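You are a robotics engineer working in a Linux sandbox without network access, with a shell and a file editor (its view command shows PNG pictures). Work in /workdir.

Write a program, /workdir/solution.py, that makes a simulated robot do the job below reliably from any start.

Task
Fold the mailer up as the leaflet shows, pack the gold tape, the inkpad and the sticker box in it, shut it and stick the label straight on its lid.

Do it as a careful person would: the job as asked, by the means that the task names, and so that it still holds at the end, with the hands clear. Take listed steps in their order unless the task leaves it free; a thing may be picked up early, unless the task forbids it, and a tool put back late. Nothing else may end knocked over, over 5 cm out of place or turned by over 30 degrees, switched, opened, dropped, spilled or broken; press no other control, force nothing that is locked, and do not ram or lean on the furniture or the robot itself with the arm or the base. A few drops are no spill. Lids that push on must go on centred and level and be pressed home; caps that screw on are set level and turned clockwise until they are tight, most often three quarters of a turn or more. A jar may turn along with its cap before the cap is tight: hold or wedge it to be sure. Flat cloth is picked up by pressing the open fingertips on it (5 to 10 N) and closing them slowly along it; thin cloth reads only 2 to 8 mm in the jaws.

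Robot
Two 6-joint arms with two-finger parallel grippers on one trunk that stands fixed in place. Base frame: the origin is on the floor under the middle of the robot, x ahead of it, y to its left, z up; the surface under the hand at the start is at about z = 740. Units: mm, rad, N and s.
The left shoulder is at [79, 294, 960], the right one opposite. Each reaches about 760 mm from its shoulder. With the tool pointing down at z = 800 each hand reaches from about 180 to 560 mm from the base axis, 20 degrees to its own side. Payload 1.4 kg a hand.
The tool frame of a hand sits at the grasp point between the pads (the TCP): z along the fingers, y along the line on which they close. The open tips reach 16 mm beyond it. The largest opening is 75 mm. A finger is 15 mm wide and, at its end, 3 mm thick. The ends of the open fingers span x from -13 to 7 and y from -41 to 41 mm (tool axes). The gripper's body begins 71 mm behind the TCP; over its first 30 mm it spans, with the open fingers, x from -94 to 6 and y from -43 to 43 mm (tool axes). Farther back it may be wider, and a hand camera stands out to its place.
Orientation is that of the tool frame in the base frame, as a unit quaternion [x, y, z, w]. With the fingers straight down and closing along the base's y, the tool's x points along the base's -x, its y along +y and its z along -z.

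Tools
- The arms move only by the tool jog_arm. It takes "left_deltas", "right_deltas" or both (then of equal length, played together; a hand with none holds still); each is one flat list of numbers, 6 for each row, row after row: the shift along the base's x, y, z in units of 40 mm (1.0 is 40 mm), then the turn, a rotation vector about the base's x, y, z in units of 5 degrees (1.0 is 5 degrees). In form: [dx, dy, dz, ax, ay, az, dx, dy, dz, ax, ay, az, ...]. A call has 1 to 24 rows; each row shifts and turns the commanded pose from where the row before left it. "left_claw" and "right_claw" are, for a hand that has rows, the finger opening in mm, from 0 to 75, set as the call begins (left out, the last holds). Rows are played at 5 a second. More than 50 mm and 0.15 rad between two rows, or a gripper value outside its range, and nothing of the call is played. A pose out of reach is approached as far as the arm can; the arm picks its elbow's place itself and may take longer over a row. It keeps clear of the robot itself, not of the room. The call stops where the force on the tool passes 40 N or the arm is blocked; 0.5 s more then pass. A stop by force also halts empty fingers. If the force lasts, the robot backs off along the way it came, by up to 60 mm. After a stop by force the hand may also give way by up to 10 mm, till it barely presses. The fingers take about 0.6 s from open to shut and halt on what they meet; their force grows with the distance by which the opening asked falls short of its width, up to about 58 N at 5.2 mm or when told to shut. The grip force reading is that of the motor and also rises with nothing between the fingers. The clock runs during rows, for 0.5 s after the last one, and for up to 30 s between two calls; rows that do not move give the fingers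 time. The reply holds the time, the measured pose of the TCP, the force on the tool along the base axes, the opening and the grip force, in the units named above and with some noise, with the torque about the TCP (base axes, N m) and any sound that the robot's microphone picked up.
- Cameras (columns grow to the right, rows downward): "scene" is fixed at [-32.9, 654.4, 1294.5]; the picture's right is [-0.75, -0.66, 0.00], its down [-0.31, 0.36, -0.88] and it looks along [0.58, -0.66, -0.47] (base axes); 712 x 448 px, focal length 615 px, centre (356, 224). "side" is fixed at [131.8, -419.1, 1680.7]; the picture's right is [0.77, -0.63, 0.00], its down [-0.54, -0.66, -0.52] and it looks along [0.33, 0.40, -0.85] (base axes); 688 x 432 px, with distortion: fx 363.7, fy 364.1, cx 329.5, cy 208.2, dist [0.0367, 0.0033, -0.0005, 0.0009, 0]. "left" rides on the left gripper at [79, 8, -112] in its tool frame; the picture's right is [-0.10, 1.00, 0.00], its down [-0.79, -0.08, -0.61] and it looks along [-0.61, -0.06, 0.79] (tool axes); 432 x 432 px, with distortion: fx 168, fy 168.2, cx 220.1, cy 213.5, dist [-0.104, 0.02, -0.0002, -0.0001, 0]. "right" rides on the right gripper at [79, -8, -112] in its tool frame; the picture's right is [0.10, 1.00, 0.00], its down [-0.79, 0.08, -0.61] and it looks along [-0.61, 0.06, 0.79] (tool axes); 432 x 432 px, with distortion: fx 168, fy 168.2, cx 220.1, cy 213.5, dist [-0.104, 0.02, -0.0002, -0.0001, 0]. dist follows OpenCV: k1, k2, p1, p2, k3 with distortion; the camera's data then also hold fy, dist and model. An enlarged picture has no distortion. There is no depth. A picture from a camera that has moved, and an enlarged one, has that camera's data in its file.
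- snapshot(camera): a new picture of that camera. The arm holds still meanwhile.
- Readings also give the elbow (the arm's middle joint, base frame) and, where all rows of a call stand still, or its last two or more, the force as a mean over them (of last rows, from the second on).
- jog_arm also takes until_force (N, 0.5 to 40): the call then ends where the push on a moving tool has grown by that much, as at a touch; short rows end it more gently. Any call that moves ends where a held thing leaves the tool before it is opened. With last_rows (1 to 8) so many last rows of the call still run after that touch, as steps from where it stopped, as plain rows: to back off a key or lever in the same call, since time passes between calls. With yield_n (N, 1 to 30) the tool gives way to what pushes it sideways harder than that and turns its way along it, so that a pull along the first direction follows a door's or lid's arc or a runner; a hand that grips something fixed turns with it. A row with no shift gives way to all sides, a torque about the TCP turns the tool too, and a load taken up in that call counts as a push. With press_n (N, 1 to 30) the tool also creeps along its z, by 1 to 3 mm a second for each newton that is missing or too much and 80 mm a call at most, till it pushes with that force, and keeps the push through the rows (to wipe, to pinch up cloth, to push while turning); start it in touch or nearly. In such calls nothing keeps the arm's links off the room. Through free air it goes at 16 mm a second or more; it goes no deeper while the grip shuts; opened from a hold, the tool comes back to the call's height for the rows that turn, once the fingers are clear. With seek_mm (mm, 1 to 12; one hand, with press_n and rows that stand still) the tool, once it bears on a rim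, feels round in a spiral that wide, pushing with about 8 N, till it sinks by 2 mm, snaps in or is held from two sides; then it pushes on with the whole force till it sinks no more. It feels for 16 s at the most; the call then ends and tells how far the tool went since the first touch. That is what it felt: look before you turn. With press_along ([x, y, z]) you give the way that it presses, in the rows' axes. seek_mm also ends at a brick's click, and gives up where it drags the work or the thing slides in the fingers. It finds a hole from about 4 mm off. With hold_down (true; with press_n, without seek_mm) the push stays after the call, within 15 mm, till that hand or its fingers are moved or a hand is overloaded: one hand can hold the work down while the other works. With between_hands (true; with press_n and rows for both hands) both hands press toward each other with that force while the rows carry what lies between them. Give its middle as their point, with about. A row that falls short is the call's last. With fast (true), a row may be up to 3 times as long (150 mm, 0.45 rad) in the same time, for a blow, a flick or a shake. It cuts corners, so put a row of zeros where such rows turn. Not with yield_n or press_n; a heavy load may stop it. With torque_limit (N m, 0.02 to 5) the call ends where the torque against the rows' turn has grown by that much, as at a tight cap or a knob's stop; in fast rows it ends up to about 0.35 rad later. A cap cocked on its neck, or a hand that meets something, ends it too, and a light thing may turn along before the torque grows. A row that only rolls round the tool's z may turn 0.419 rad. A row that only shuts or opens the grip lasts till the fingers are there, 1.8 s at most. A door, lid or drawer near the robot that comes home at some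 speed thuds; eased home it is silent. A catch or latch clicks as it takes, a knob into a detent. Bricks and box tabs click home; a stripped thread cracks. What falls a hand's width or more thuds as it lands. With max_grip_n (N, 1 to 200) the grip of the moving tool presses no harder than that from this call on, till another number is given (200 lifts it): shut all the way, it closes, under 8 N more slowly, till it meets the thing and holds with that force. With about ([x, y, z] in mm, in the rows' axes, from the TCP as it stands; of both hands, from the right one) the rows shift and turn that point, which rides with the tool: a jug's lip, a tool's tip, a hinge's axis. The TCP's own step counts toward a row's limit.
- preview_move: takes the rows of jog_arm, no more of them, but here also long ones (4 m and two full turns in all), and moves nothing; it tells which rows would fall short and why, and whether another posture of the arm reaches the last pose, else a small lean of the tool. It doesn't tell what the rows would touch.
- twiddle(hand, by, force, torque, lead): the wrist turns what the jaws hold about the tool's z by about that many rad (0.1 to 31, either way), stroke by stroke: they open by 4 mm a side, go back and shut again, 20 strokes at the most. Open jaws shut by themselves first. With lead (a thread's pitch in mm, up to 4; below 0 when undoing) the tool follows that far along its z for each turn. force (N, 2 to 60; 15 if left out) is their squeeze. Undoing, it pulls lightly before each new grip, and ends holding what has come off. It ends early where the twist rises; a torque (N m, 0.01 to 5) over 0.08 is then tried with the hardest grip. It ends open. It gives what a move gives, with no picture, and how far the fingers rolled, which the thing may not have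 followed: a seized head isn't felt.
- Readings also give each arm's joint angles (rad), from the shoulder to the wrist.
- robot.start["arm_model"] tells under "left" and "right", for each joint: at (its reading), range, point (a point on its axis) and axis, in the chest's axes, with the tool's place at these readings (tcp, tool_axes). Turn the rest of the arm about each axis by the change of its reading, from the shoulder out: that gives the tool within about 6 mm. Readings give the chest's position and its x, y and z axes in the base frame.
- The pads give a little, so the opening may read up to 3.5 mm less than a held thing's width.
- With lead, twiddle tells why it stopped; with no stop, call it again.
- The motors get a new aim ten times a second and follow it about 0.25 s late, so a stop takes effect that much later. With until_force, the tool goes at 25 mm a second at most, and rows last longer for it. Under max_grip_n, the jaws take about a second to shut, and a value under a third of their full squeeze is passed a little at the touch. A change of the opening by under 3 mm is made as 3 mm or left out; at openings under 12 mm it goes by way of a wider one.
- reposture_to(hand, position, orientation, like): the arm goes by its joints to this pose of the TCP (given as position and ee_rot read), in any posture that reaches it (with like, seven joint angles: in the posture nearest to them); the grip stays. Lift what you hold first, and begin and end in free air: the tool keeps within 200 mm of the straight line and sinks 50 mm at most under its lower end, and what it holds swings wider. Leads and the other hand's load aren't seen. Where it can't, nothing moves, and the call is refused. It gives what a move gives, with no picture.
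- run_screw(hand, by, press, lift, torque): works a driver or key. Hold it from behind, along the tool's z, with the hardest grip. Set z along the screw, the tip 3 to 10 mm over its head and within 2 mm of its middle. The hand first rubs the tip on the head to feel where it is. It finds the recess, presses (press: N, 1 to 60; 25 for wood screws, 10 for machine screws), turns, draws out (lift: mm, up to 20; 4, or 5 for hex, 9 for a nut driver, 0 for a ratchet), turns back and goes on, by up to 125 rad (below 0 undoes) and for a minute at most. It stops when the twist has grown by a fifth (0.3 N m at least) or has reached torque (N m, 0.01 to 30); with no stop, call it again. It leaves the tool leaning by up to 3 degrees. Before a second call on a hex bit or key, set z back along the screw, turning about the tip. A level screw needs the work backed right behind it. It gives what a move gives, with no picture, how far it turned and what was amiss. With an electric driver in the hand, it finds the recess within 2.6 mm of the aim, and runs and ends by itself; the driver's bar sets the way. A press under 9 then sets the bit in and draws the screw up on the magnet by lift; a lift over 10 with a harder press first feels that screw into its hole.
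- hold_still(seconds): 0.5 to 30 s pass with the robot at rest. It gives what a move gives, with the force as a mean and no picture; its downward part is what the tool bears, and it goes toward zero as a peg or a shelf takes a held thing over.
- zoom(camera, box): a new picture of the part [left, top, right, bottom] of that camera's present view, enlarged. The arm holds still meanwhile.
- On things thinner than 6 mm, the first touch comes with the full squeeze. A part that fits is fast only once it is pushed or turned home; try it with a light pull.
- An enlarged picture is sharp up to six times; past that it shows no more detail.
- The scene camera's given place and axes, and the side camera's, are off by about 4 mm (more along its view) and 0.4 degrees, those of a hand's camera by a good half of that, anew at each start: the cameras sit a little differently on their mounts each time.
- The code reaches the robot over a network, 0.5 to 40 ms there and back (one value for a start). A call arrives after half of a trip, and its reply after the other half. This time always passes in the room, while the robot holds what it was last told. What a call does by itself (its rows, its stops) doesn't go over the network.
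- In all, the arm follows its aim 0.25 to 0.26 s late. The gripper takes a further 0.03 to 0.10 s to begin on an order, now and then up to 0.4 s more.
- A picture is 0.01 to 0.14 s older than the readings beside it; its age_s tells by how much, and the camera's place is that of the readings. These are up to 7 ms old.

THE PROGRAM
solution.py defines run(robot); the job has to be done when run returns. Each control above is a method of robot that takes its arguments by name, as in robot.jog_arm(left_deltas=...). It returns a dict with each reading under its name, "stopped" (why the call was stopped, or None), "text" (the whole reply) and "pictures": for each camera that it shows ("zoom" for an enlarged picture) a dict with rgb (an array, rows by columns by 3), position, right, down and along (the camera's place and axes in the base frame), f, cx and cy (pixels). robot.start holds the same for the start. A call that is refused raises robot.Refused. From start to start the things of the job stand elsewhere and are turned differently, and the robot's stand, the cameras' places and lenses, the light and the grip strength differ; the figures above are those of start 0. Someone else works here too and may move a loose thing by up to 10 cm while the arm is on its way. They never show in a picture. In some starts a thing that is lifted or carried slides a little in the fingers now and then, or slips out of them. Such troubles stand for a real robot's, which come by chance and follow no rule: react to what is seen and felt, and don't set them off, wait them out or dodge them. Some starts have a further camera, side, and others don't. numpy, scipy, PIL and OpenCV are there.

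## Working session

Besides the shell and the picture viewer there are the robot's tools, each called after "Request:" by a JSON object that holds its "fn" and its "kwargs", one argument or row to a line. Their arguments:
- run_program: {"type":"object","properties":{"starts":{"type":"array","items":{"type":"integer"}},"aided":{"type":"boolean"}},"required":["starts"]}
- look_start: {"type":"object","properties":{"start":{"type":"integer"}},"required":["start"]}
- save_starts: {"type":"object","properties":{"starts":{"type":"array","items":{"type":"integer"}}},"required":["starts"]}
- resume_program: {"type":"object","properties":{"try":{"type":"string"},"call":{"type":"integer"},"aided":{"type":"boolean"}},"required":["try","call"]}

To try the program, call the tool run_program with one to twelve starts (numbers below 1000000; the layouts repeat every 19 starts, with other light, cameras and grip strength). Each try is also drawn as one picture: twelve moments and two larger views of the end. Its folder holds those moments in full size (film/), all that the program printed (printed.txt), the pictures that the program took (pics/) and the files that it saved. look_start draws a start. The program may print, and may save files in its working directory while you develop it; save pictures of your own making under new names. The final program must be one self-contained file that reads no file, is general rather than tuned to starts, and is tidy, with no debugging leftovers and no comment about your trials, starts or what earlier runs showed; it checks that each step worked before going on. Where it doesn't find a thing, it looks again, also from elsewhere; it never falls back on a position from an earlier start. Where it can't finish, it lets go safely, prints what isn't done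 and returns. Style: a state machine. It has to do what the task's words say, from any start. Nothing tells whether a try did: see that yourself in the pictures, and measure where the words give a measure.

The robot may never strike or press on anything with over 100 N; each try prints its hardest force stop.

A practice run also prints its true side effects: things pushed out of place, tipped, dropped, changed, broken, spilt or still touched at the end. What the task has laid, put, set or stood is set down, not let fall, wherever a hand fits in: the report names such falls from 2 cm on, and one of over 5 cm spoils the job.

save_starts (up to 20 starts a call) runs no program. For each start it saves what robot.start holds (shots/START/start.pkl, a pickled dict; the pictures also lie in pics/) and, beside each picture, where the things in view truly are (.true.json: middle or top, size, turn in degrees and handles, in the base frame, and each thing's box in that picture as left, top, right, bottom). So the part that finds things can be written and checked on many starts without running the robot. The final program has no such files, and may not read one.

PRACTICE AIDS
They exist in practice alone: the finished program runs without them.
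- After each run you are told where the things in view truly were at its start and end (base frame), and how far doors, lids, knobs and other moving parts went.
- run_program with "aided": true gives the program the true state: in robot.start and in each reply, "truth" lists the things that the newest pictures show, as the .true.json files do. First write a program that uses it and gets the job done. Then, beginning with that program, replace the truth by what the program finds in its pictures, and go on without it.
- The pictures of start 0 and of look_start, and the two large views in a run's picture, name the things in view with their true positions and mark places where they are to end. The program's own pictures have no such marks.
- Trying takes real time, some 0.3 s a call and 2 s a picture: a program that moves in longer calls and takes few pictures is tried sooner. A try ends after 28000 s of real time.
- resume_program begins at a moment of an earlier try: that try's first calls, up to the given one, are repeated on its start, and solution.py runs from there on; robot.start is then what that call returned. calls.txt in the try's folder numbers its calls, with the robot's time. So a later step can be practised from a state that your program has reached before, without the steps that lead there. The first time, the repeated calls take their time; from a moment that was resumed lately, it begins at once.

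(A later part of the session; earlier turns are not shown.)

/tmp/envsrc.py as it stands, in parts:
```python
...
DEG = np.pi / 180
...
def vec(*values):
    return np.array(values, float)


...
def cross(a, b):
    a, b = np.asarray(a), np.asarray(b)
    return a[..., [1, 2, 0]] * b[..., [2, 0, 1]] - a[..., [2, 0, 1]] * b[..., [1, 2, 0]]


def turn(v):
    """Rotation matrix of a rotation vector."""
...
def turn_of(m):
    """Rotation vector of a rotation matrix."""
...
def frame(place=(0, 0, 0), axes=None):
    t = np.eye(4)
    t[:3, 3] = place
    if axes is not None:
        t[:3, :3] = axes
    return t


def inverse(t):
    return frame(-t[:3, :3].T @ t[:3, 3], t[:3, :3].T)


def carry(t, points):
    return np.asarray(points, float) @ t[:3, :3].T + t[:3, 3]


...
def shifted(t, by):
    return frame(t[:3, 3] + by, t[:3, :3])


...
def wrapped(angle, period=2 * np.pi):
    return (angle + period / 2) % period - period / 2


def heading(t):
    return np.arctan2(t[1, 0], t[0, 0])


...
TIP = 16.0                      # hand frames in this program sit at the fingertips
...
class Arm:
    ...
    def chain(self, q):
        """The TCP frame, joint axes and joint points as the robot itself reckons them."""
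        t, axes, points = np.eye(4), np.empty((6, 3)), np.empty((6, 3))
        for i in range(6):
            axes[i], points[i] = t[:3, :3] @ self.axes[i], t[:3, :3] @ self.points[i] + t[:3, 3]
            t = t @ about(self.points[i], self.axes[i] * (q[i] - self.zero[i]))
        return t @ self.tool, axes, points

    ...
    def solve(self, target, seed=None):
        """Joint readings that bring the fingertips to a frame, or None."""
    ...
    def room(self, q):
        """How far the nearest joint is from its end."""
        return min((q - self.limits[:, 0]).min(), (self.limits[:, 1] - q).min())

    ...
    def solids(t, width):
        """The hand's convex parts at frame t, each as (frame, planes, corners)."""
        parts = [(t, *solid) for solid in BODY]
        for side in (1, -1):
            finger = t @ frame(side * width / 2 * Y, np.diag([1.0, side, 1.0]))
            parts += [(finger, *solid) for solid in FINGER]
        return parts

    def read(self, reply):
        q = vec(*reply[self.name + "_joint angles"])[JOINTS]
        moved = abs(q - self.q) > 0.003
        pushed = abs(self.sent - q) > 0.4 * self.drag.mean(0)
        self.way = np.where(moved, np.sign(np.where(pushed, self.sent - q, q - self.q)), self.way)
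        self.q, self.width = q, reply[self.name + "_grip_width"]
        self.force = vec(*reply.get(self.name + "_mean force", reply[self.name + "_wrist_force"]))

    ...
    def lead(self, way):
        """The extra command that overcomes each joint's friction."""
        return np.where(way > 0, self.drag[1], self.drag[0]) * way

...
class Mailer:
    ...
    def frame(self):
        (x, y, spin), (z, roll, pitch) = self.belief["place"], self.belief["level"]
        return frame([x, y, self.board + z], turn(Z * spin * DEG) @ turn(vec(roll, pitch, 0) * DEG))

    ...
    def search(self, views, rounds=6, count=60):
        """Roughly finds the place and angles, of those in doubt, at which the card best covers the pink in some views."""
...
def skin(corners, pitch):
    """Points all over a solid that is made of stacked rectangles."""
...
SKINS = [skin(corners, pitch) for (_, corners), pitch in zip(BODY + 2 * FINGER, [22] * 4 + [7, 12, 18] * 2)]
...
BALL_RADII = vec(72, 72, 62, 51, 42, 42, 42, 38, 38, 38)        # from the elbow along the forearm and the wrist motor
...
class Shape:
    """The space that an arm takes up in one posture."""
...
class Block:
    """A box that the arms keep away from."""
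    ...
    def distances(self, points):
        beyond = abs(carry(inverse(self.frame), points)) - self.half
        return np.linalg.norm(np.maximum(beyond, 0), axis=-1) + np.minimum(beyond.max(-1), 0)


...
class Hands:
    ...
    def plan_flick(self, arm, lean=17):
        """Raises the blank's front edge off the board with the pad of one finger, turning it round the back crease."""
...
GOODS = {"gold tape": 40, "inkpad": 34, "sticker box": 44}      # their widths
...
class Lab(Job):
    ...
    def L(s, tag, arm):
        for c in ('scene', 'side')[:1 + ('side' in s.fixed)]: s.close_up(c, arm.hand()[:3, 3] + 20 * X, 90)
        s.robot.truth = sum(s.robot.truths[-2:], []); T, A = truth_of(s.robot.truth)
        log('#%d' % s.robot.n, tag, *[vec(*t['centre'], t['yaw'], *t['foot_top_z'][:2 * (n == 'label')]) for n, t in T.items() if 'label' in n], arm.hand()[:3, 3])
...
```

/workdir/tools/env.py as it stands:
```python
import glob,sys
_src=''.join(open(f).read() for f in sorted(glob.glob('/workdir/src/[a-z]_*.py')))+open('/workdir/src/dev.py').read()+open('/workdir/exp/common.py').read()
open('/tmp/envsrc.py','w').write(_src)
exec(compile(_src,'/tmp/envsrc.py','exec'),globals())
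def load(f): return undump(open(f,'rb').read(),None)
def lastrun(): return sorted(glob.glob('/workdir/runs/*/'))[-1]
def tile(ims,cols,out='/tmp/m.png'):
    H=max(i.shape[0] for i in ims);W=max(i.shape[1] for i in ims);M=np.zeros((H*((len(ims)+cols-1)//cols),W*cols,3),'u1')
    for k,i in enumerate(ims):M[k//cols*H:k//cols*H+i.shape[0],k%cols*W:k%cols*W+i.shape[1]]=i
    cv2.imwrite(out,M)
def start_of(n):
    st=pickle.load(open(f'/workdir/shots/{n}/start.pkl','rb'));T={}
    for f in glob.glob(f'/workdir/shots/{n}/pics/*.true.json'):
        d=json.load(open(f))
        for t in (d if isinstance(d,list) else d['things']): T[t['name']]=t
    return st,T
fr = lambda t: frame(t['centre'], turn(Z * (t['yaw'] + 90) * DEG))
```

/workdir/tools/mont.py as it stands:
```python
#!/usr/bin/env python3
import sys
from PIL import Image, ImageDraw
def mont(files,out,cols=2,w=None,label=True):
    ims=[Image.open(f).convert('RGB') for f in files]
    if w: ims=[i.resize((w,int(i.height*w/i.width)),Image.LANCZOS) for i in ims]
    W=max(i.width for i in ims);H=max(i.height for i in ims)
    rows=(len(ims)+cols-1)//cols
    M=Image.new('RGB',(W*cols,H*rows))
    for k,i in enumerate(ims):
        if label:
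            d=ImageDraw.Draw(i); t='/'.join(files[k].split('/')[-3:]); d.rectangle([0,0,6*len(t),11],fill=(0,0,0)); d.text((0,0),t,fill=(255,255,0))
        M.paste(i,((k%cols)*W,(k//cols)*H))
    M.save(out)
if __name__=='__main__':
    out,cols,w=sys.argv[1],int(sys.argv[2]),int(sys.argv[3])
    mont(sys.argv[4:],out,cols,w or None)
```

```bash
cd /workdir; cat > exp/body.py <<'E'
exec(open('/workdir/tools/env.py').read())
s,out=load(sorted(glob.glob('runs/*/body.pkl'))[-1]);L,R=s.rig.arms
def ik(t,q):
    for _ in range(30):
        T,ax,pt=L.chain(q);m=np.r_[t[:3,3]-T[:3,3],200*turn_of(t[:3,:3]@T[:3,:3].T)];J=np.vstack([cross(ax,T[:3,3]-pt).T,200*ax.T]);d=np.linalg.solve(J.T@J+np.eye(6),J.T@m);q=q+d*min(1,.3/abs(d).max())
    return q
B=[];why_=Counter()
for q,text in out:
    m=re.search(r"row (\d+): ([^;()]*); short by ([\d.]+) mm and ([\d.]+)",text)
    why_[m and m[2]]+=1
    if m and 'body' in m[2] and int(m[1])>1: B.append((ik(shifted(L.chain(q)[0],-(12*(int(m[1])-1)-float(m[3]))*X),q),float(m[3]),float(m[4])))
if __name__=='__main__':
    print(why_);print(out[0][1][:400]);print(len(B),np.percentile([b[1:] for b in B],[0,50,100],0)*[1,100])
    off=np.cumsum([0]+[len(k) for k in SKINS]);G={}
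    for q,*_ in B:
        S=Shape(L,q,30);blk=s.room.blocks['trunk'];d=blk.distances(S.skin);i=d.argmin();db=blk.distances(S.balls)-BALL_RADII;j=db.argmin()
        k=('skin%d'%(np.searchsorted(off,i,'right')-1),S.skin[i],d[i]) if d[i]<db[j] else ('ball%d'%j,S.balls[j],db[j])
        G.setdefault(k[0],[]).append(np.r_[k[1],k[2],S.balls[7]])
    for k in sorted(G):
        a=np.array(G[k]);print(k,len(a),np.percentile(a[:,3],[0,10,50,90,100]))
        for r in a[np.argsort(a[:,3])[np.linspace(0,len(a)-1,min(len(a),7)).astype(int)]]:print('    ',r.round())
E
python3 exp/body.py
```

```text
Counter({"the arm would meet the robot's body": 366, None: 54})
every row is in reach
366 [[ 3.  0.]
 [ 9.  0.]
 [15.  0.]]
skin0 86 [ 0.1 12.4 18.8 23.3 26.7]
     [137. 480. 870.   0. 183. 548. 960.]
     [154. 482. 872.  14. 198. 529. 964.]
     [155.  71. 878.  16. 172.  18. 974.]
     [159.  42. 873.  19. 196.  71. 973.]
     [159.  -6. 875.  20. 187.  45. 970.]
     [162.  15. 871.  22. 225.  59. 952.]
     [167.  -6. 848.  27. 217.  51. 944.]
skin1 4 [-2.6 -2.5  1.5 10.6 12.8]
     [132.  -4. 867.  -3. 168.   2. 908.]
     [134. -86. 868.  -2. 173. -80. 906.]
     [146.  14. 863.   6. 173.  47. 913.]
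     [153. 203. 868.  13. 191. 209. 922.]
skin2 106 [-56.1 -23.8   5.8  23.5  72.6]
     [ 55. 444. 808. -56. 161. 545. 895.]
     [107.  88. 857. -13. 212.   6. 964.]
     [105. 285. 870.   0. 216. 336. 990.]
     [146. 183. 853.   6. 300. 209. 922.]
     [ 112.  235.  882.   12.  214.  234. 1019.]
     [157. 169. 832.  17. 278. 227. 909.]
     [ 128.  323.  943.   73.  250.  294. 1059.]
skin4 27 [-6.   6.1 26.1 59.7 79.1]
     [ 130.  200.  864.   -6.  128.  207. 1059.]
     [ 150.  184.  877.   12.  137.  265. 1031.]
     [ 154.  305.  884.   19.  158.  413. 1043.]
     [ 158.  171.  889.   26.  117.  286. 1027.]
     [168. -20. 816.  28. 263.  37. 976.]
     [ 189.  396.  829.   49.  268.  357. 1003.]
     [ 219.  265.  876.   79.  266.  354. 1025.]
skin5 12 [ 6.7  9.3 18.7 36.3 45.5]
     [ 145.  183.  874.    7.  117.  207. 1023.]
     [ 148.  181.  874.    9.  142.  280. 1002.]
     [ 154.  139.  877.   16.  187.  166. 1018.]
     [ 156.  255.  879.   18.  178.  229. 1030.]
     [ 159.  172.  877.   21.  204.  239. 1000.]
     [ 165.   33.  871.   25.  232.   57. 1007.]
     [ 175.  312.  899.   46.  182.  407. 1029.]
skin6 8 [16.6 17.8 22.5 25.6 26.8]
     [155. 160. 876.  17. 189. 251. 976.]
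     [158. 448. 868.  18. 215. 477. 985.]
     [160. 117. 873.  20. 222. 147. 987.]
     [ 161.  208.  874.   22.  210.  175. 1001.]
     [162. 269. 877.  23. 230. 306. 986.]
     [165. 172. 867.  25. 241. 165. 976.]
     [ 156.  344.  891.   27.  121.  408. 1010.]
skin7 45 [-8.6  9.2 20.2 27.2 48. ]
     [ 122.  144.  861.   -9.  132.  174. 1054.]
     [ 149.  216.  878.   12.  114.  252. 1039.]
     [ 154.   55.  875.   15.  135.   78. 1040.]
     [ 160.  214.  874.   20.  172.  235. 1047.]
     [ 156.  263.  886.   22.  127.  207. 1070.]
     [166. 226. 825.  26. 250. 154. 986.]
     [ 188.  239.  855.   48.  277.  282. 1024.]
skin8 42 [ 4.2  7.9 16.  22.5 32.5]
     [ 144.  116.  871.    4.   90.   84. 1011.]
     [ 146.  143.  877.    9.  135.  224. 1008.]
     [ 150.   13.  876.   12.  144.   54. 1016.]
     [ 150.  351.  882.   15.  126.  309. 1028.]
     [ 157.  -16.  875.   18.  203.    1. 1005.]
     [ 160.   67.  876.   21.  199.   61. 1019.]
     [ 161.  231.  894.   33.  118.  260. 1023.]
skin9 36 [-5.9  2.5 13.  19.9 25.9]
     [133. -24. 864.  -6. 152. -14. 995.]
     [138. -54. 874.   4. 191. -23. 991.]
     [ 149.  -14.  875.   10.  163.  -41. 1005.]
     [ 152.   93.  875.   13.  162.   90. 1008.]
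     [153. -41. 877.  15. 196.  38. 976.]
     [159.  40. 872.  19. 204.  59. 996.]
     [166. 307. 866.  26. 243. 278. 970.]
```

```bash
cd /workdir; cat > exp/body2.py <<'E'
__name__='x';exec(open('/workdir/exp/body.py').read())
from scipy.optimize import least_squares
cal=load('runs/094_start42/ck_arrange1.pkl')[0].left
print(cal.belief['left zero'],cal.belief['left foot'])
for nm,H in (('read',[L.chain(q)[0]@frame(TIP*Z) for q,*_ in B]),('true',[Shape(cal,q,30).hand for q,*_ in B])):
    P=[[carry(t,p) for (t,_,_),p in zip(L.solids(h,30),SKINS)] for h in H]
    blk=Block(frame([-60,0,435]),(400,1000,870),0)
    D=np.array([[blk.distances(p).min() for p in ps] for ps in P]);D[:,2:4]=99
    k=D.argmin(1);d=D.min(1);low=np.array([h[2,3]<800 for h in H])
    print(nm,np.percentile(d,[0,5,25,50,75,95,100]),'low',np.percentile(d[low],[0,5,25,50,75,95,100]))
    for i in set(k):print('  ',i,(k==i).sum(),np.percentile(d[k==i],[0,10,50,90,100]))
    for i in np.argsort(-d)[:14]:
        if nm=='read':print(round(d[i]),H[i][:3,3].round(),'z',(H[i][:3,2]*100).round(),'x',(H[i][:3,0]*100).round(),(B[i][0]*100).round())
E
python3 exp/body2.py
```

```text
[ 0.8  0.4 -4.6 36.4  1.9 28.8] [  6.    0.8  -3.2  -1.7 -11.2  -0.4]
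read [-6.   6.7 14.9 19.3 23.7 73.5 99. ] low [-0.6 12.3 17.4 20.9 24.5 95.  99. ]
   0 138 [-0.6 12.9 19.3 38.  95.1]
   1 8 [ 0.   1.1 13.  69.4 94.7]
   2 9 [99. 99. 99. 99. 99.]
   4 31 [-4.1  9.5 25.4 59.3 79. ]
   5 15 [ 8.1 10.5 19.1 42.7 46.3]
   6 14 [ 1.1  7.1 23.8 59.5 87.7]
   7 56 [-6.  11.6 20.3 26.6 95.7]
   8 43 [ 4.9  9.4 17.2 22.2 34.4]
   9 52 [-1.9  6.7 16.2 24.5 90.6]
99 [309. 285. 754.] z [ 36. -40. -85.] x [-93. -22. -29.] [-29.  28. 260.  -1. 107.  -6.]
99 [324. 220. 764.] z [ 53. -19. -82.] x [-83.   3. -55.] [ 22.  11. 279. -36. 150.  16.]
99 [311. -42. 757.] z [ 39. -53. -75.] x [-90.  -7. -42.] [ 84.  53. 233. -43. 151.  80.]
99 [314. 411. 774.] z [ 42.  -3. -91.] x [-91. -10. -41.] [-50.  16. 253.   9. 135. -37.]
99 [275. 213. 899.] z [ 41. -63. -66.] x [-90. -17. -40.] [-19. -38. 260.  52.  80.  -1.]
99 [312. -71. 788.] z [ 47. -13. -87.] x [-88. -12. -46.] [103.  58. 185.  33. 191. 105.]
99 [299. 154. 766.] z [ 31. -56. -77.] x [-91.   7. -42.] [ 21.  24. 269. -29. 106.  13.]
99 [314.  87. 781.] z [ 40. -67. -63.] x [-91. -33. -23.] [ 34.  40. 274. -76. 105.  79.]
99 [311. 168. 839.] z [ 51. -63. -59.] x [-74.   3. -67.] [ 10. -17. 284. -29.  96.   5.]
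96 [249. 172. 885.] z [ 29. -60. -75.] x [-85.  20. -49.] [ 16. -45. 262.  50.  99.  -7.]
95 [296. -62. 771.] z [ 38.   1. -93.] x [-87.  35. -35.] [107.  75. 158.  63. 191.  69.]
95 [322. 331. 758.] z [ 55. -18. -82.] x [-80.  19. -58.] [-27.  13. 279. -31. 125. -43.]
93 [293.  60. 769.] z [ 30.  29. -91.] x [-81. -43. -40.] [ 91.  54. 195.  69. 200. 142.]
92 [311. 327. 784.] z [ 50. -22. -84.] x [-76.  37. -54.] [-26.  -4. 275.  -3. 122. -62.]
true [-8.6  6.8 16.3 22.1 27.1 74.3 99. ] low [-1.4 14.  21.1 24.3 28.1 99.  99. ]
   0 144 [-0.2 14.5 22.9 31.6 96.6]
   1 7 [-1.4 -0.9 14.1 37.8 62.4]
   2 11 [99. 99. 99. 99. 99.]
   4 34 [-5.6 11.9 27.2 59.  79.4]
   5 14 [ 8.7 10.4 19.2 34.7 49.3]
   6 13 [19.8 21.3 28.5 67.  85.7]
   7 51 [-8.6  9.8 21.4 36.5 94.7]
   8 47 [ 6.6  8.4 18.8 24.6 32.1]
   9 45 [-2.6  5.2 17.1 26.4 73.4]
```

```bash
cd /workdir; cat > exp/body3.py <<'E'
exec(open('/workdir/tools/env.py').read())
blk=Block(frame([-60,0,435]),(400,1000,870),0)
def d(a,h,w):
    return min(blk.distances(carry(t,p)).min() for k,((t,_,_),p) in enumerate(zip(a.solids(h,w),SKINS)) if k not in (2,3))
for n in (53,49,46,50):
    s=load(f'runs/094_start{n}/ck_raise_walls.pkl')[0];L=s.left;print(n,s.belief['place'],L.belief['left zero'],L.belief['left foot'], s.room.blocks['board'].frame[:2,3])
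    for lean in (11,17):
        p=s.plan_flick(L,lean);k=p.keys[1];q=L.solve(k.frame)
        print('  ',p.option,'true %.0f read %.0f'%(d(L,k.frame,30),d(L,L.chain(q)[0]@frame(TIP*Z),30)),[round(d(L,L.chain(q+L.lead(w*vec(0,-1,1,1,0,0)))[0]@frame(TIP*Z),30)) for w in (-1,1)])
for n in range(19):
    st,T=start_of(n);b=fr(T['swap board']);b=b if b[0,0]>0 else b@frame(axes=turn(np.pi*Z))
    lf=[k for k in T if 'leaf' in k]
    print(n,b[:2,3].round(),round(heading(b)/DEG),'mailer',carry(inverse(b),T['mailer']['centre'])[:2].round(),[(carry(inverse(b),T[k]['centre']).round(),round(wrapped(T[k]['yaw']+90-heading(b)/DEG,180)),T[k].get('size')) for k in lf][:1])
E
python3 exp/body3.py
```

```text
53 [319.4  60.6  -2.8] [ 6.3  4.4 -0.1 49.1 46.2 36.5] [ 11.7  -4.6  -4.1   1.  -17.8  -2.8] [392.5  70. ]
   [8. 0.] true 28 read 17 [21, 15]
   [11.  0.] true 23 read 12 [15, 9]
49 [322.2 -11.2   3.3] [ -0.2   8.8   0.3 -30.6 -10.9  18.4] [ -7.3   2.8  -0.9   1.5 -20.4   0.1] [396.2  -5. ]
   [8. 0.] true 30 read 36 [39, 34]
   [11. -4.] true 25 read 31 [34, 29]
46 [319.7 107.   -1.6] [-20.    2.   25.5 -73.5 -62.1  51.4] [ -9.5   6.2   6.    0.6 -21.2   8. ] [391.2 127.5]
   [8. 0.] true 29 read 34 [37, 31]
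   [11. -4.] true 24 read 28 [32, 26]
50 [342.2  32.3  -3.1] [ -4.1  -1.2  -8.6 -82.4 -25.9 -37.5] [-22.    0.9  -0.4   3.5  -7.9   1.9] [367.2  74. ]
   [11.  0.] true 45 read 60 [63, 57]
   [17.  0.] true 35 read 50 [53, 47]Traceback (most recent call last):
  File "/workdir/exp/body3.py", line 11, in <module>
    st,T=start_of(n);b=fr(T['swap board']);b=b if b[0,0]>0 else b@frame(axes=turn(np.pi*Z))
                          ~^^^^^^^^^^^^^^
KeyError: 'swap board'
```

```bash
cd /workdir; cat > /tmp/a.py <<'E'
exec(open('/workdir/tools/env.py').read())
ims=[]
for n in range(19):
    st,T=start_of(n);b=fr(T[[k for k in T if 'board' in k][0]]);b=b if b[0,0]>0 else b@frame(axes=turn(np.pi*Z))
    lf=[k for k in T if 'leaf' in k]
    print(n,b[:2,3].round(),round(heading(b)/DEG),'mailer',carry(inverse(b),T['mailer']['centre'])[:2].round(),[(carry(inverse(b),T[k]['centre']).round(),round(wrapped(T[k]['yaw']+90-heading(b)/DEG,180)),T[k].get('size')) for k in lf][:1])
for n in (4,23,12,31):
    st,T=start_of(n);ims.append(st['pictures']['side' if 'side' in st['pictures'] and n>20 else 'scene']['rgb'][:,:,::-1])
tile(ims,2)
E
python3 /tmp/a.py
```

```text
0 [516.  10.] 1 mailer [-43. -60.] []Traceback (most recent call last):
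  File "/tmp/a.py", line 4, in <module>
    st,T=start_of(n);b=fr(T[[k for k in T if 'board' in k][0]]);b=b if b[0,0]>0 else b@frame(axes=turn(np.pi*Z))
                            ~~~~~~~~~~~~~~~~~~~~~~~~~~~~~~^^^
IndexError: list index out of range
```

View /tmp/m.png

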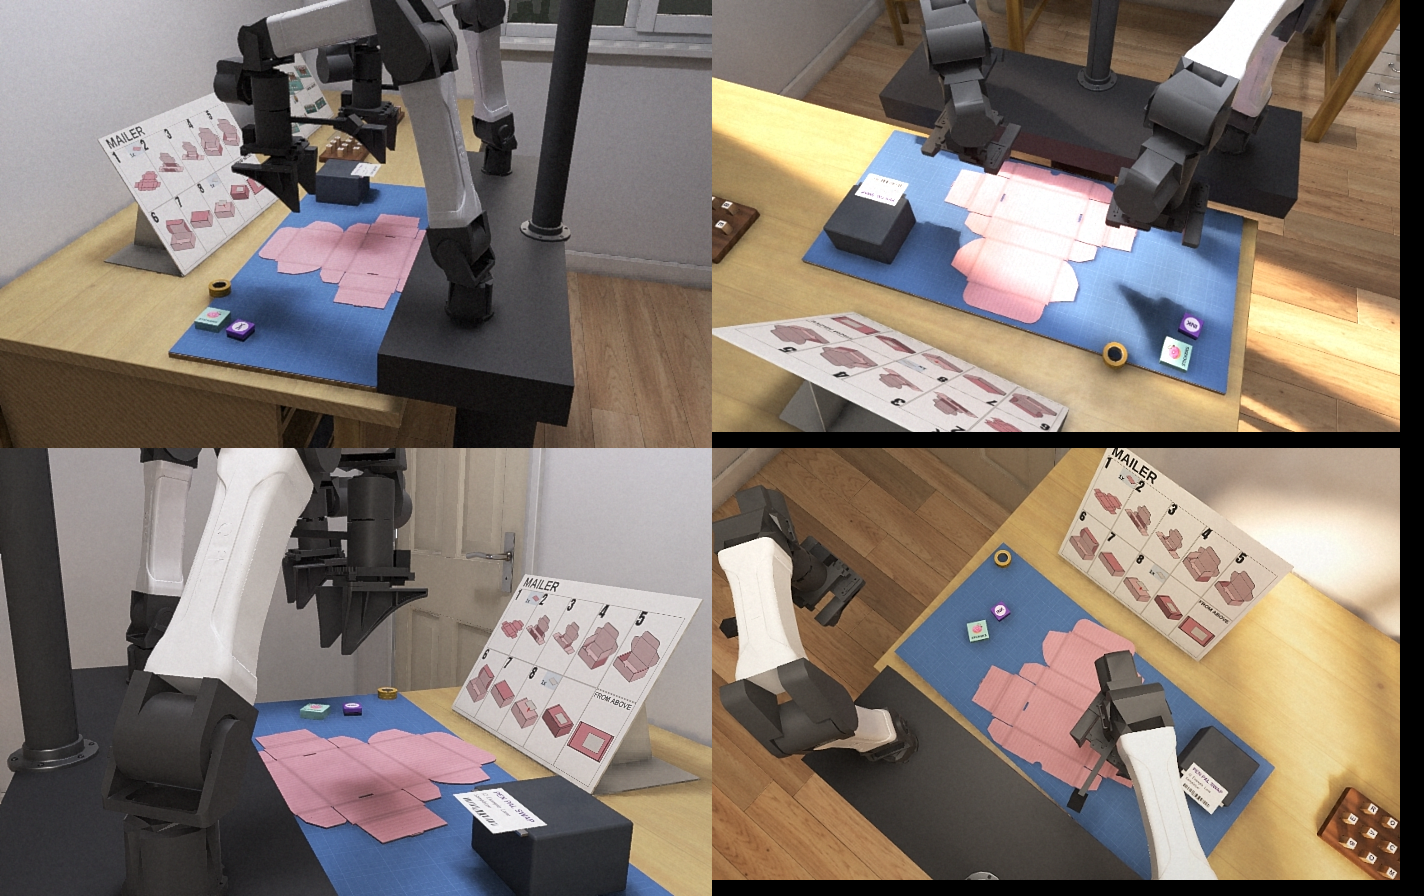

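```bash
cd /workdir; cat > /tmp/a.py <<'E'
exec(open('/workdir/tools/env.py').read())
ims=[]
for n in range(19):
  for m in (n,n+19):
    st,T=start_of(m);k=[k for k in T if 'board' in k]
    if not k: continue
    b=fr(T[k[0]]);b=b if b[0,0]>0 else b@frame(axes=turn(np.pi*Z))
    print(n,b[:2,3].round(),round(heading(b)/DEG),'mailer',carry(inverse(b),T['mailer']['centre'])[:2].round(),*[carry(inverse(b),T[g]['centre'])[:2].round() for g in GOODS if g in T]);break
for n in (4,23,12,31):
    st,T=start_of(n);ims.append(st['pictures']['side' if 'side' in st['pictures'] and n>20 else 'scene' if n<20 else 'left']['rgb'][:,:,::-1])
tile(ims,2)
E
python3 /tmp/a.py
```

```text
0 [516.  10.] 1 mailer [-43. -60.] [112. 364.] [159. 226.] [159. 156.]
2 [398. -10.] -1 mailer [74. 17.] [129. 364.] [-50. 247.] [121. 256.]
3 [484.  24.] 1 mailer [-73.   0.] [ 34. 343.] [156. 272.] [ 75. 156.]
4 [335. -25.] 1 mailer [-73.   0.] [185. 215.] [ 93. 329.] [150. 312.]
5 [528.  78.] 1 mailer [-73.   0.] [166. 313.] [ -6. 285.] [190. 148.]
7 [434. -60.] -2 mailer [-62. -47.] [ 89. 238.] [154. 332.] [ 46. 382.]
8 [388. 129.] 0 mailer [-73.  -1.] [152. 347.] [ 24. 365.] [154. 182.]
9 [336.  11.] -2 mailer [ 17. -72.] [170. 178.] [-90. 286.] [170. 290.]
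10 [386.  51.] -2 mailer [21. 56.] [-30. 248.] [178. 328.] [116. 380.]
11 [396.  -8.] 3 mailer [-73.  -0.] [-42. 360.] [179. 262.] [103. 365.]
12 [355.  77.] -3 mailer [-57.   6.] [149. 367.] [ 48. 281.] [-22. 286.]
13 [543.  30.] 1 mailer [-73.   0.] [191. 126.] [ 42. 289.] [-32. 331.]
14 [503.  94.] 1 mailer [-73.   0.] [ 58. 362.] [-62. 250.] [ 98. 159.]
15 [391.  71.] 0 mailer [-73.   1.] [ 80. 223.] [  5. 219.] [156. 335.]
17 [518. 120.] 2 mailer [  5. -78.] [ 13. 193.] [-64. 255.] [167. 311.]
```

View /tmp/m.png

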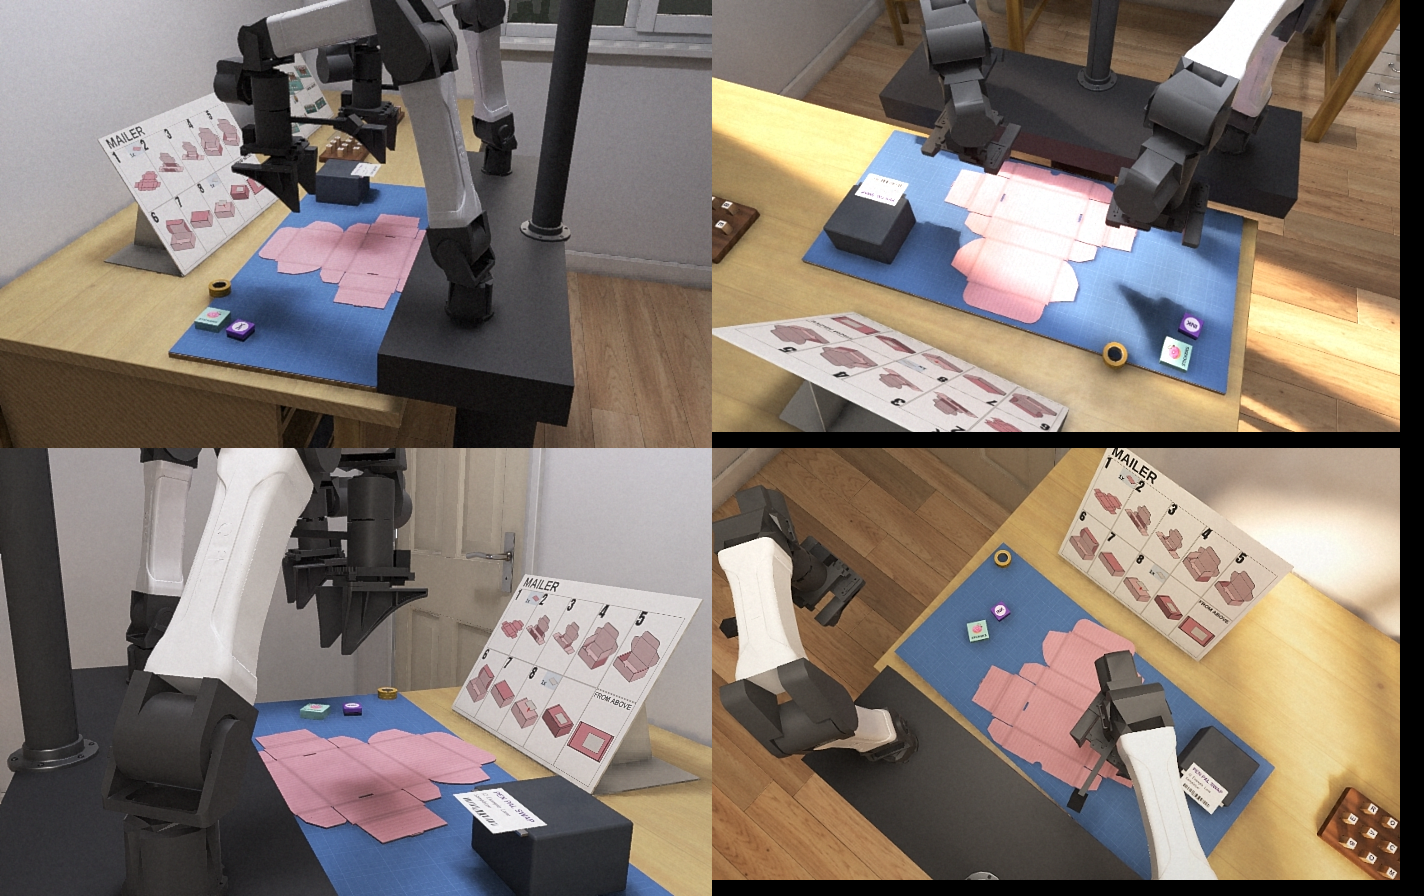

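```bash
cd /workdir; cat tools/ov.py tools/pics.sh; sed -n '/^class Mailer/,/^def tints/p' src/d_sight.py
```

```text
#!/usr/bin/env python3
"""ov.py v*.pkl ... : redo a look() offline and draw the fit"""
exec(open('/workdir/tools/env.py').read())
ims=[]
for f in sys.argv[1:]:
    views,m,tr=load(f)
    for v in views: v.rgb=v.rgb.astype('f4'); v.take_up()
    t0=time.time(); seen='%s %.2f %.1fs'%(f[-9:],m.track(views,4),time.time()-t0)
    T,A=truth_of(sum(tr,[])); t=T.get('mailer',dict(centre=[0,0],yaw=0))
    print(seen,'err',m.belief['place']-[*t['centre'][:2],wrapped(t['yaw']+90,360)],{SHORT[n]:(round(a),round(m.angle(n))) for n,a in A.items() if abs(a-m.angle(n))>2})
    for v in views:
        P=v.marks[0]; lo=np.maximum(P.min(0)-15,0).astype(int); hi=np.minimum(P.max(0)+15,v.size).astype(int); k=520/(hi-lo).max()
        im=cv2.resize(v.rgb[lo[1]:hi[1],lo[0]:hi[0],::-1].astype('u1'),None,fx=k,fy=k,interpolation=cv2.INTER_CUBIC)
        for p,o,g in zip(*v.marks): cv2.circle(im,tuple(np.round((p-lo+.5)*k-.5).astype(int).tolist()),1,(0,255,0) if g and abs(o)<1 else (0,255,255) if g else (0,0,255),-1)
        ims.append(im)
tile(ims,3)
#!/bin/bash
# pics.sh cols width [first] [count]: montage of the newest run's program pictures -> /tmp/m.png
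D=${RUN:-$(ls -d /workdir/runs/*/ | sort | tail -1)}
/workdir/tools/mont.py /tmp/m.png $1 $2 $(ls $D/pics/*.png | grep -v /000_ | grep -E "${PAT:-.}" | tail -n +${3:-1} | head -${4:-100})
class Mailer:
    """Where the mailer is and how far each crease is bent, kept up to date from pictures."""

    def __init__(self, belief, board):
        self.belief, self.board, self.locked = belief, board, set()
        belief.reset("place", np.zeros(3), 100)
        belief.reset("level", np.zeros(3), 0.05)
        for name in HINGES:
            self.expect(name, 0, 0.05)

    def expect(self, name, angle, spread):
        self.belief.reset(name, angle, spread)

    def lock(self, name, angle):
        self.expect(name, angle, 0.3)
        self.locked.add(name)

    def angle(self, name):
        return float(self.belief[name][0])

    def angles(self):
        return {name: self.angle(name) for name in HINGES}

    @contextmanager
    def supposing(self, values):
        """For planning ahead: some angles, or the place, are other than now."""
        mean = self.belief.mean.copy()
        for name, value in values.items():
            self.belief[name][:] = value
        try:
            yield
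        finally:
            self.belief.mean = mean

    @property
    def frame(self):
        (x, y, spin), (z, roll, pitch) = self.belief["place"], self.belief["level"]
        return frame([x, y, self.board + z], turn(Z * spin * DEG) @ turn(vec(roll, pitch, 0) * DEG))

    def frames(self):
        return panel_frames(self.frame, self.angles())

    def edges(self, view, frames):
        """Outline points that this view should show against something other than card."""
        owners, points, outward, tangents = [], [], [], []
        for k, (name, (rim, normals, cut)) in enumerate(RIMS.items()):
            t = frames[name]
            sight = unit(carry(inverse(t), view.eye) - rim)
            along = cross(Z, normals)
            across = unit(cross(along, sight))
            across *= np.sign((across * normals).sum(1))[:, None]
            local = rim + CARD / 2 * np.where(cut[:, None], np.sign(sight[:, 2:]) * Z, across)
            keep = abs(sight[:, 2]) > 0.15
            owners.append(np.full(keep.sum(), k))
            points.append(carry(t, local[keep]))
            outward.append(across[keep] @ t[:3, :3].T)
            tangents.append(along[keep] @ t[:3, :3].T)
        owners, points, outward, tangents = map(np.concatenate, (owners, points, outward, tangents))
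        distance = np.linalg.norm(points - view.eye, axis=1)
        pixel = (distance / view.focal[0])[:, None]
        good = view.shows(view.project(points), 5) & ~view.hidden(points)
        for inset in (0, 2):
            good &= card_depth(frames, view.eye, unit(points - inset * pixel * outward - view.eye), owners) > distance - 3
        clear = np.ones(len(points), bool)
        for reach in (1.5, 4):
            clear &= np.isinf(card_depth(frames, view.eye, unit(points + reach * pixel * outward - view.eye), owners))
        good &= clear
        return owners[good], points[good], outward[good], tangents[good]

    def slopes(self, view, frames, owners, points, normals):
        """Change of each point's pixel along its normal with each number of the belief."""
        gradient = view.gradient(points, normals)
        slopes = -np.c_[gradient, cross(points - view.eye, gradient)] @ view.sway()
        blocks, base = self.belief.blocks, frames[None]
        moment = cross(points - base[:3, 3], gradient) * DEG
        slopes[:, blocks["place"]] = np.c_[gradient[:, :2], moment[:, 2]]
        slopes[:, blocks["level"]] = np.c_[gradient[:, 2], moment @ base[:3, :2]]
        for k, name in enumerate(PANELS):
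            mine = owners == k
            while name and mine.any():
                panel, t = PANELS[name], frames[name]
                swing = cross(t[:3, :3] @ panel.axis, points[mine] - carry(t, panel.pivot))
                slopes[mine, blocks[name].start] = (swing * gradient[mine]).sum(1) * DEG
                name = panel.parent
        return slopes

    def search(self, views, rounds=6, count=60):
        """Roughly finds the place and angles, of those in doubt, at which the card best covers the pink in some views."""
        belief, random = self.belief, np.random.default_rng(0)
        numbers = np.concatenate([np.r_[belief.blocks[name]] for name in ["place"] + HINGES])
        fine = vec(2.5, 2.5, 1.5, *[4] * len(HINGES))
        spread = np.sqrt(np.diag(belief.cov))[numbers]
        numbers, fine, spread = (values[spread > fine] for values in (numbers, fine, spread))
        if not len(numbers):
            return
        votes = [np.select([is_pink(view.rgb, glare=False), is_pink(view.rgb), view.rgb.max(2) > 75], [1, 0.4, -1]) for view in views]
        votes = [cv2.resize(vote, None, fx=1 / 3, fy=1 / 3, interpolation=cv2.INTER_AREA) for vote in votes]
        prior = belief.mean[numbers]

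        def merit(guess):
            belief.mean[numbers] = guess
            frames = self.frames()
            points = np.vstack([carry(frames[name], LOOPS[name]) for name in HINGES])
            total = -(((guess - prior) / spread) ** 2).sum() / 2
            for view, vote in zip(views, votes):
                cover = np.zeros(vote.shape, np.uint8)
                for loop in np.split(((view.project(points) - 1) / 3 * 8).astype(np.int32), LOOP_ENDS):
                    cv2.fillPoly(cover, [loop], 1, shift=3)
                total += vote[cover > 0].sum() / 8
            return total

        guesses = prior + spread * random.standard_normal((2 * count, len(prior)))
        for _ in range(rounds):
            best = guesses[np.argsort([-merit(guess) for guess in guesses])[:count // 6]]
            guesses = best.mean(0) + (best.std(0) + fine / 4) * random.standard_normal((count, len(prior)))
            guesses[:2] = best[0], best.mean(0)
        belief.mean[numbers] = best[:4].mean(0)
        belief.cov[numbers] = belief.cov[:, numbers] = 0
        belief.cov[numbers, numbers] = fine ** 2

    def misses(self, view, pink, shrink):
        """Where a view shows the card's outline: slopes, offsets and scatter of the points found, and the count sought."""
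        frames = self.frames()
        owners, points, outward, tangents = self.edges(view, frames)
        if len(points) < 8:
            return np.zeros((0, len(self.belief.mean))), np.zeros(0), np.zeros(0), [0]
        pixels = view.project(points)
        normals = unit((view.project(points + tangents) - pixels)[:, ::-1] * [1, -1])
        normals *= np.sign(((view.project(points + outward) - pixels) * normals).sum(1))[:, None]
        slopes = self.slopes(view, frames, owners, points, normals)
        doubt = np.sqrt(((slopes @ self.belief.cov) * slopes).sum(1))
        reach = np.clip(2.5 * doubt, 0, 36) * shrink + 3
        offsets, found = find_edges(view, pink, pixels, normals, reach)
        view.marks = pixels, offsets, found  #DEV
        return slopes[found], offsets[found], np.maximum(0.7, (reach - 3) / 5)[found], [len(points)]

    def match(self, views):
        """Fits the model to the card's outline in some views. Gives the share of the outline that then agrees."""
        belief = self.belief
        prior, stiffness = belief.mean.copy(), np.linalg.inv(belief.cov)
        pinks = [is_pink(cv2.GaussianBlur(view.rgb, (0, 0), 0.6), True).astype(np.float32) for view in views]
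        for shrink in (1, 0.8, 0.6, 0.4, 0.25, 0.12, 0, 0):
            a, b, scale, sought = map(np.concatenate, zip(*[self.misses(*pair, shrink) for pair in zip(views, pinks)]))
            step = np.zeros(len(prior))
            for _ in range(6):
                weights = 1 / (scale ** 2 + (b - a @ step) ** 2) / 4
                curvature = stiffness + a.T @ (a * weights[:, None])
                step = np.linalg.solve(curvature, a.T @ (weights * b) + stiffness @ (prior - belief.mean))
            belief.mean = belief.mean + step
            for view in views:
                view.update()
        belief.cov = np.linalg.inv(curvature)
        belief.cov = (belief.cov + belief.cov.T) / 2
        return (abs(b - a @ step) < 1.5).sum() / (sought.sum() + 10)

    def track(self, views, slid):
        """Follows the mailer from where it was thought to be, searching wider while the fit is poor."""
        belief, fits = self.belief, []
        mean, cov = belief.mean, belief.cov
        for wider, enough in ((0, 0.7), (1, 0.7), (2.5, 0.35), (5.5, 0)):
            belief.mean, belief.cov = mean.copy(), cov.copy()
            belief.loosen("place", vec(1, 1, 0.5) * (slid + 12 * wider))
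            belief.reset("level", np.zeros(3), vec(0.5, 0.4, 0.4) * (0.1 if self.angle("back") < 20 else 1))
            for name in set(HINGES) - self.locked:
                belief.loosen(name, 3 + 8 * (wider % 5) if self.angle(name) > 8 else min(slid / 4, 0.8))
            for view in views:
                view.update()
            self.search(views)
            fits.append((self.match(views) - 0.03 * min(wider, 3), belief.mean, belief.cov))
            if max(fit[0] for fit in fits) > enough:
                break
        share, belief.mean, belief.cov = max(fits, key=lambda fit: fit[0])
        return share

    def gauge(self, views, hinge, low, high):
        """The angle, of a range, at which a panel's cut edge lies on a grey line that runs beside pink. Also how well."""
        pinks = [np.clip(np.log(cv2.GaussianBlur(view.rgb, (0, 0), 0.8) + 8) @ vec(1, -1, 0), 0.1, 0.5).astype(np.float32)
                 for view in views]
        rim, normals, cut = RIMS[hinge]
        angles, merits = np.arange(low, high + 1, 2.0), []
        for angle in angles:
            frames = panel_frames(self.frame, {**self.angles(), hinge: angle})
            points, outward = carry(frames[hinge], rim[cut]), normals[cut] @ frames[hinge][:3, :3].T
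            marks = []
            for view, pink in zip(views, pinks):
                sight, pixels = unit(points - view.eye), view.project(points)
                seen = ((sight * outward).sum(1) < -0.3) & view.shows(pixels) & ~view.hidden(points)
                seen &= card_depth(frames, view.eye, sight, HINGES.index(hinge)) > np.linalg.norm(points - view.eye, axis=1) - 3
                across = unit(cross(cross(frames[hinge][:3, 2], outward), sight))
                line = view.sample(view.project(points[:, None] + across[:, None] * vec(-3.5, -0.7, 0, 0.7, 3.5)[:, None]), pink)
                marks += list((0.3 * line[:, [0, 4]].min(1) + 0.7 * line[:, [0, 4]].max(1) - line[:, 1:4].mean(1))[seen])
            merits.append(sum(marks) / (len(marks) + 6))
        merits = np.convolve(merits, [0.25, 0.5, 0.25], "same")
        self.merits = merits  #DEV
        return angles[np.argmax(merits)], merits.max()


def find_edges(view, pink, pixels, normals, reach):
    """For each pixel, how far along its normal the pink ends, and whether it does within reach."""
    steps = np.arange(-reach.max() - 3, reach.max() + 3.01, 0.5)
    line = pixels[:, None] + normals[:, None] * steps[:, None]
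    sums = np.cumsum(view.sample(line, pink), 1)
    drop = 2 * sums[:, 6:-6] - sums[:, :-12] - sums[:, 12:]
    steps = steps[6:-6] + 0.25
    drop[(abs(steps) > reach[:, None]) | ~view.shows(line[:, 6:-6])] = 0
    best = np.argmax(drop - 1.5 * abs(steps) / reach[:, None], 1)
    found = drop[np.arange(len(best)), best] > 4
    fine = np.arange(-2.5, 2.51, 0.25)
    colours = view.sample(pixels[:, None] + normals[:, None] * (steps[best][:, None] + fine)[..., None])
    change = unit(colours[:, -1] - colours[:, 0])
    darker = colours[:, 0, 0] - colours[:, -1, 0] > 0.25 * colours[:, 0, 0]
    change[darker] = -X
    rate = np.maximum((np.diff(colours, axis=1) * change[:, None]).sum(2), 0) ** 2
    return steps[best] + rate @ (fine[1:] - 0.125) / (rate.sum(1) + 1e-6), found


def tints(rgb):
```

```bash
cd /workdir; tools/ov.py runs/094_start46/v{196,206,220}.pkl runs/094_start49/v{68,137}.pkl
```

```text
/v196.pkl 0.42 2.4s err [-1.8 -0.6 -0.2] {'front': (66, 83)}
/v206.pkl 0.52 1.1s err [ 2.3 -3.7  0.9] {'front': (55, 66)}
/v220.pkl 0.73 0.6s err [ 1.8 -1.4 -0. ] {'front': (54, 88), 'LFE': (0, -5), 'RFE': (0, -9)}
9/v68.pkl 0.92 0.4s err [-2.6 -0.1  0.1] {'back': (10, -1)}
/v137.pkl 0.84 0.8s err [-3.6 -1.1  0. ] {'front': (24, 73)}
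```

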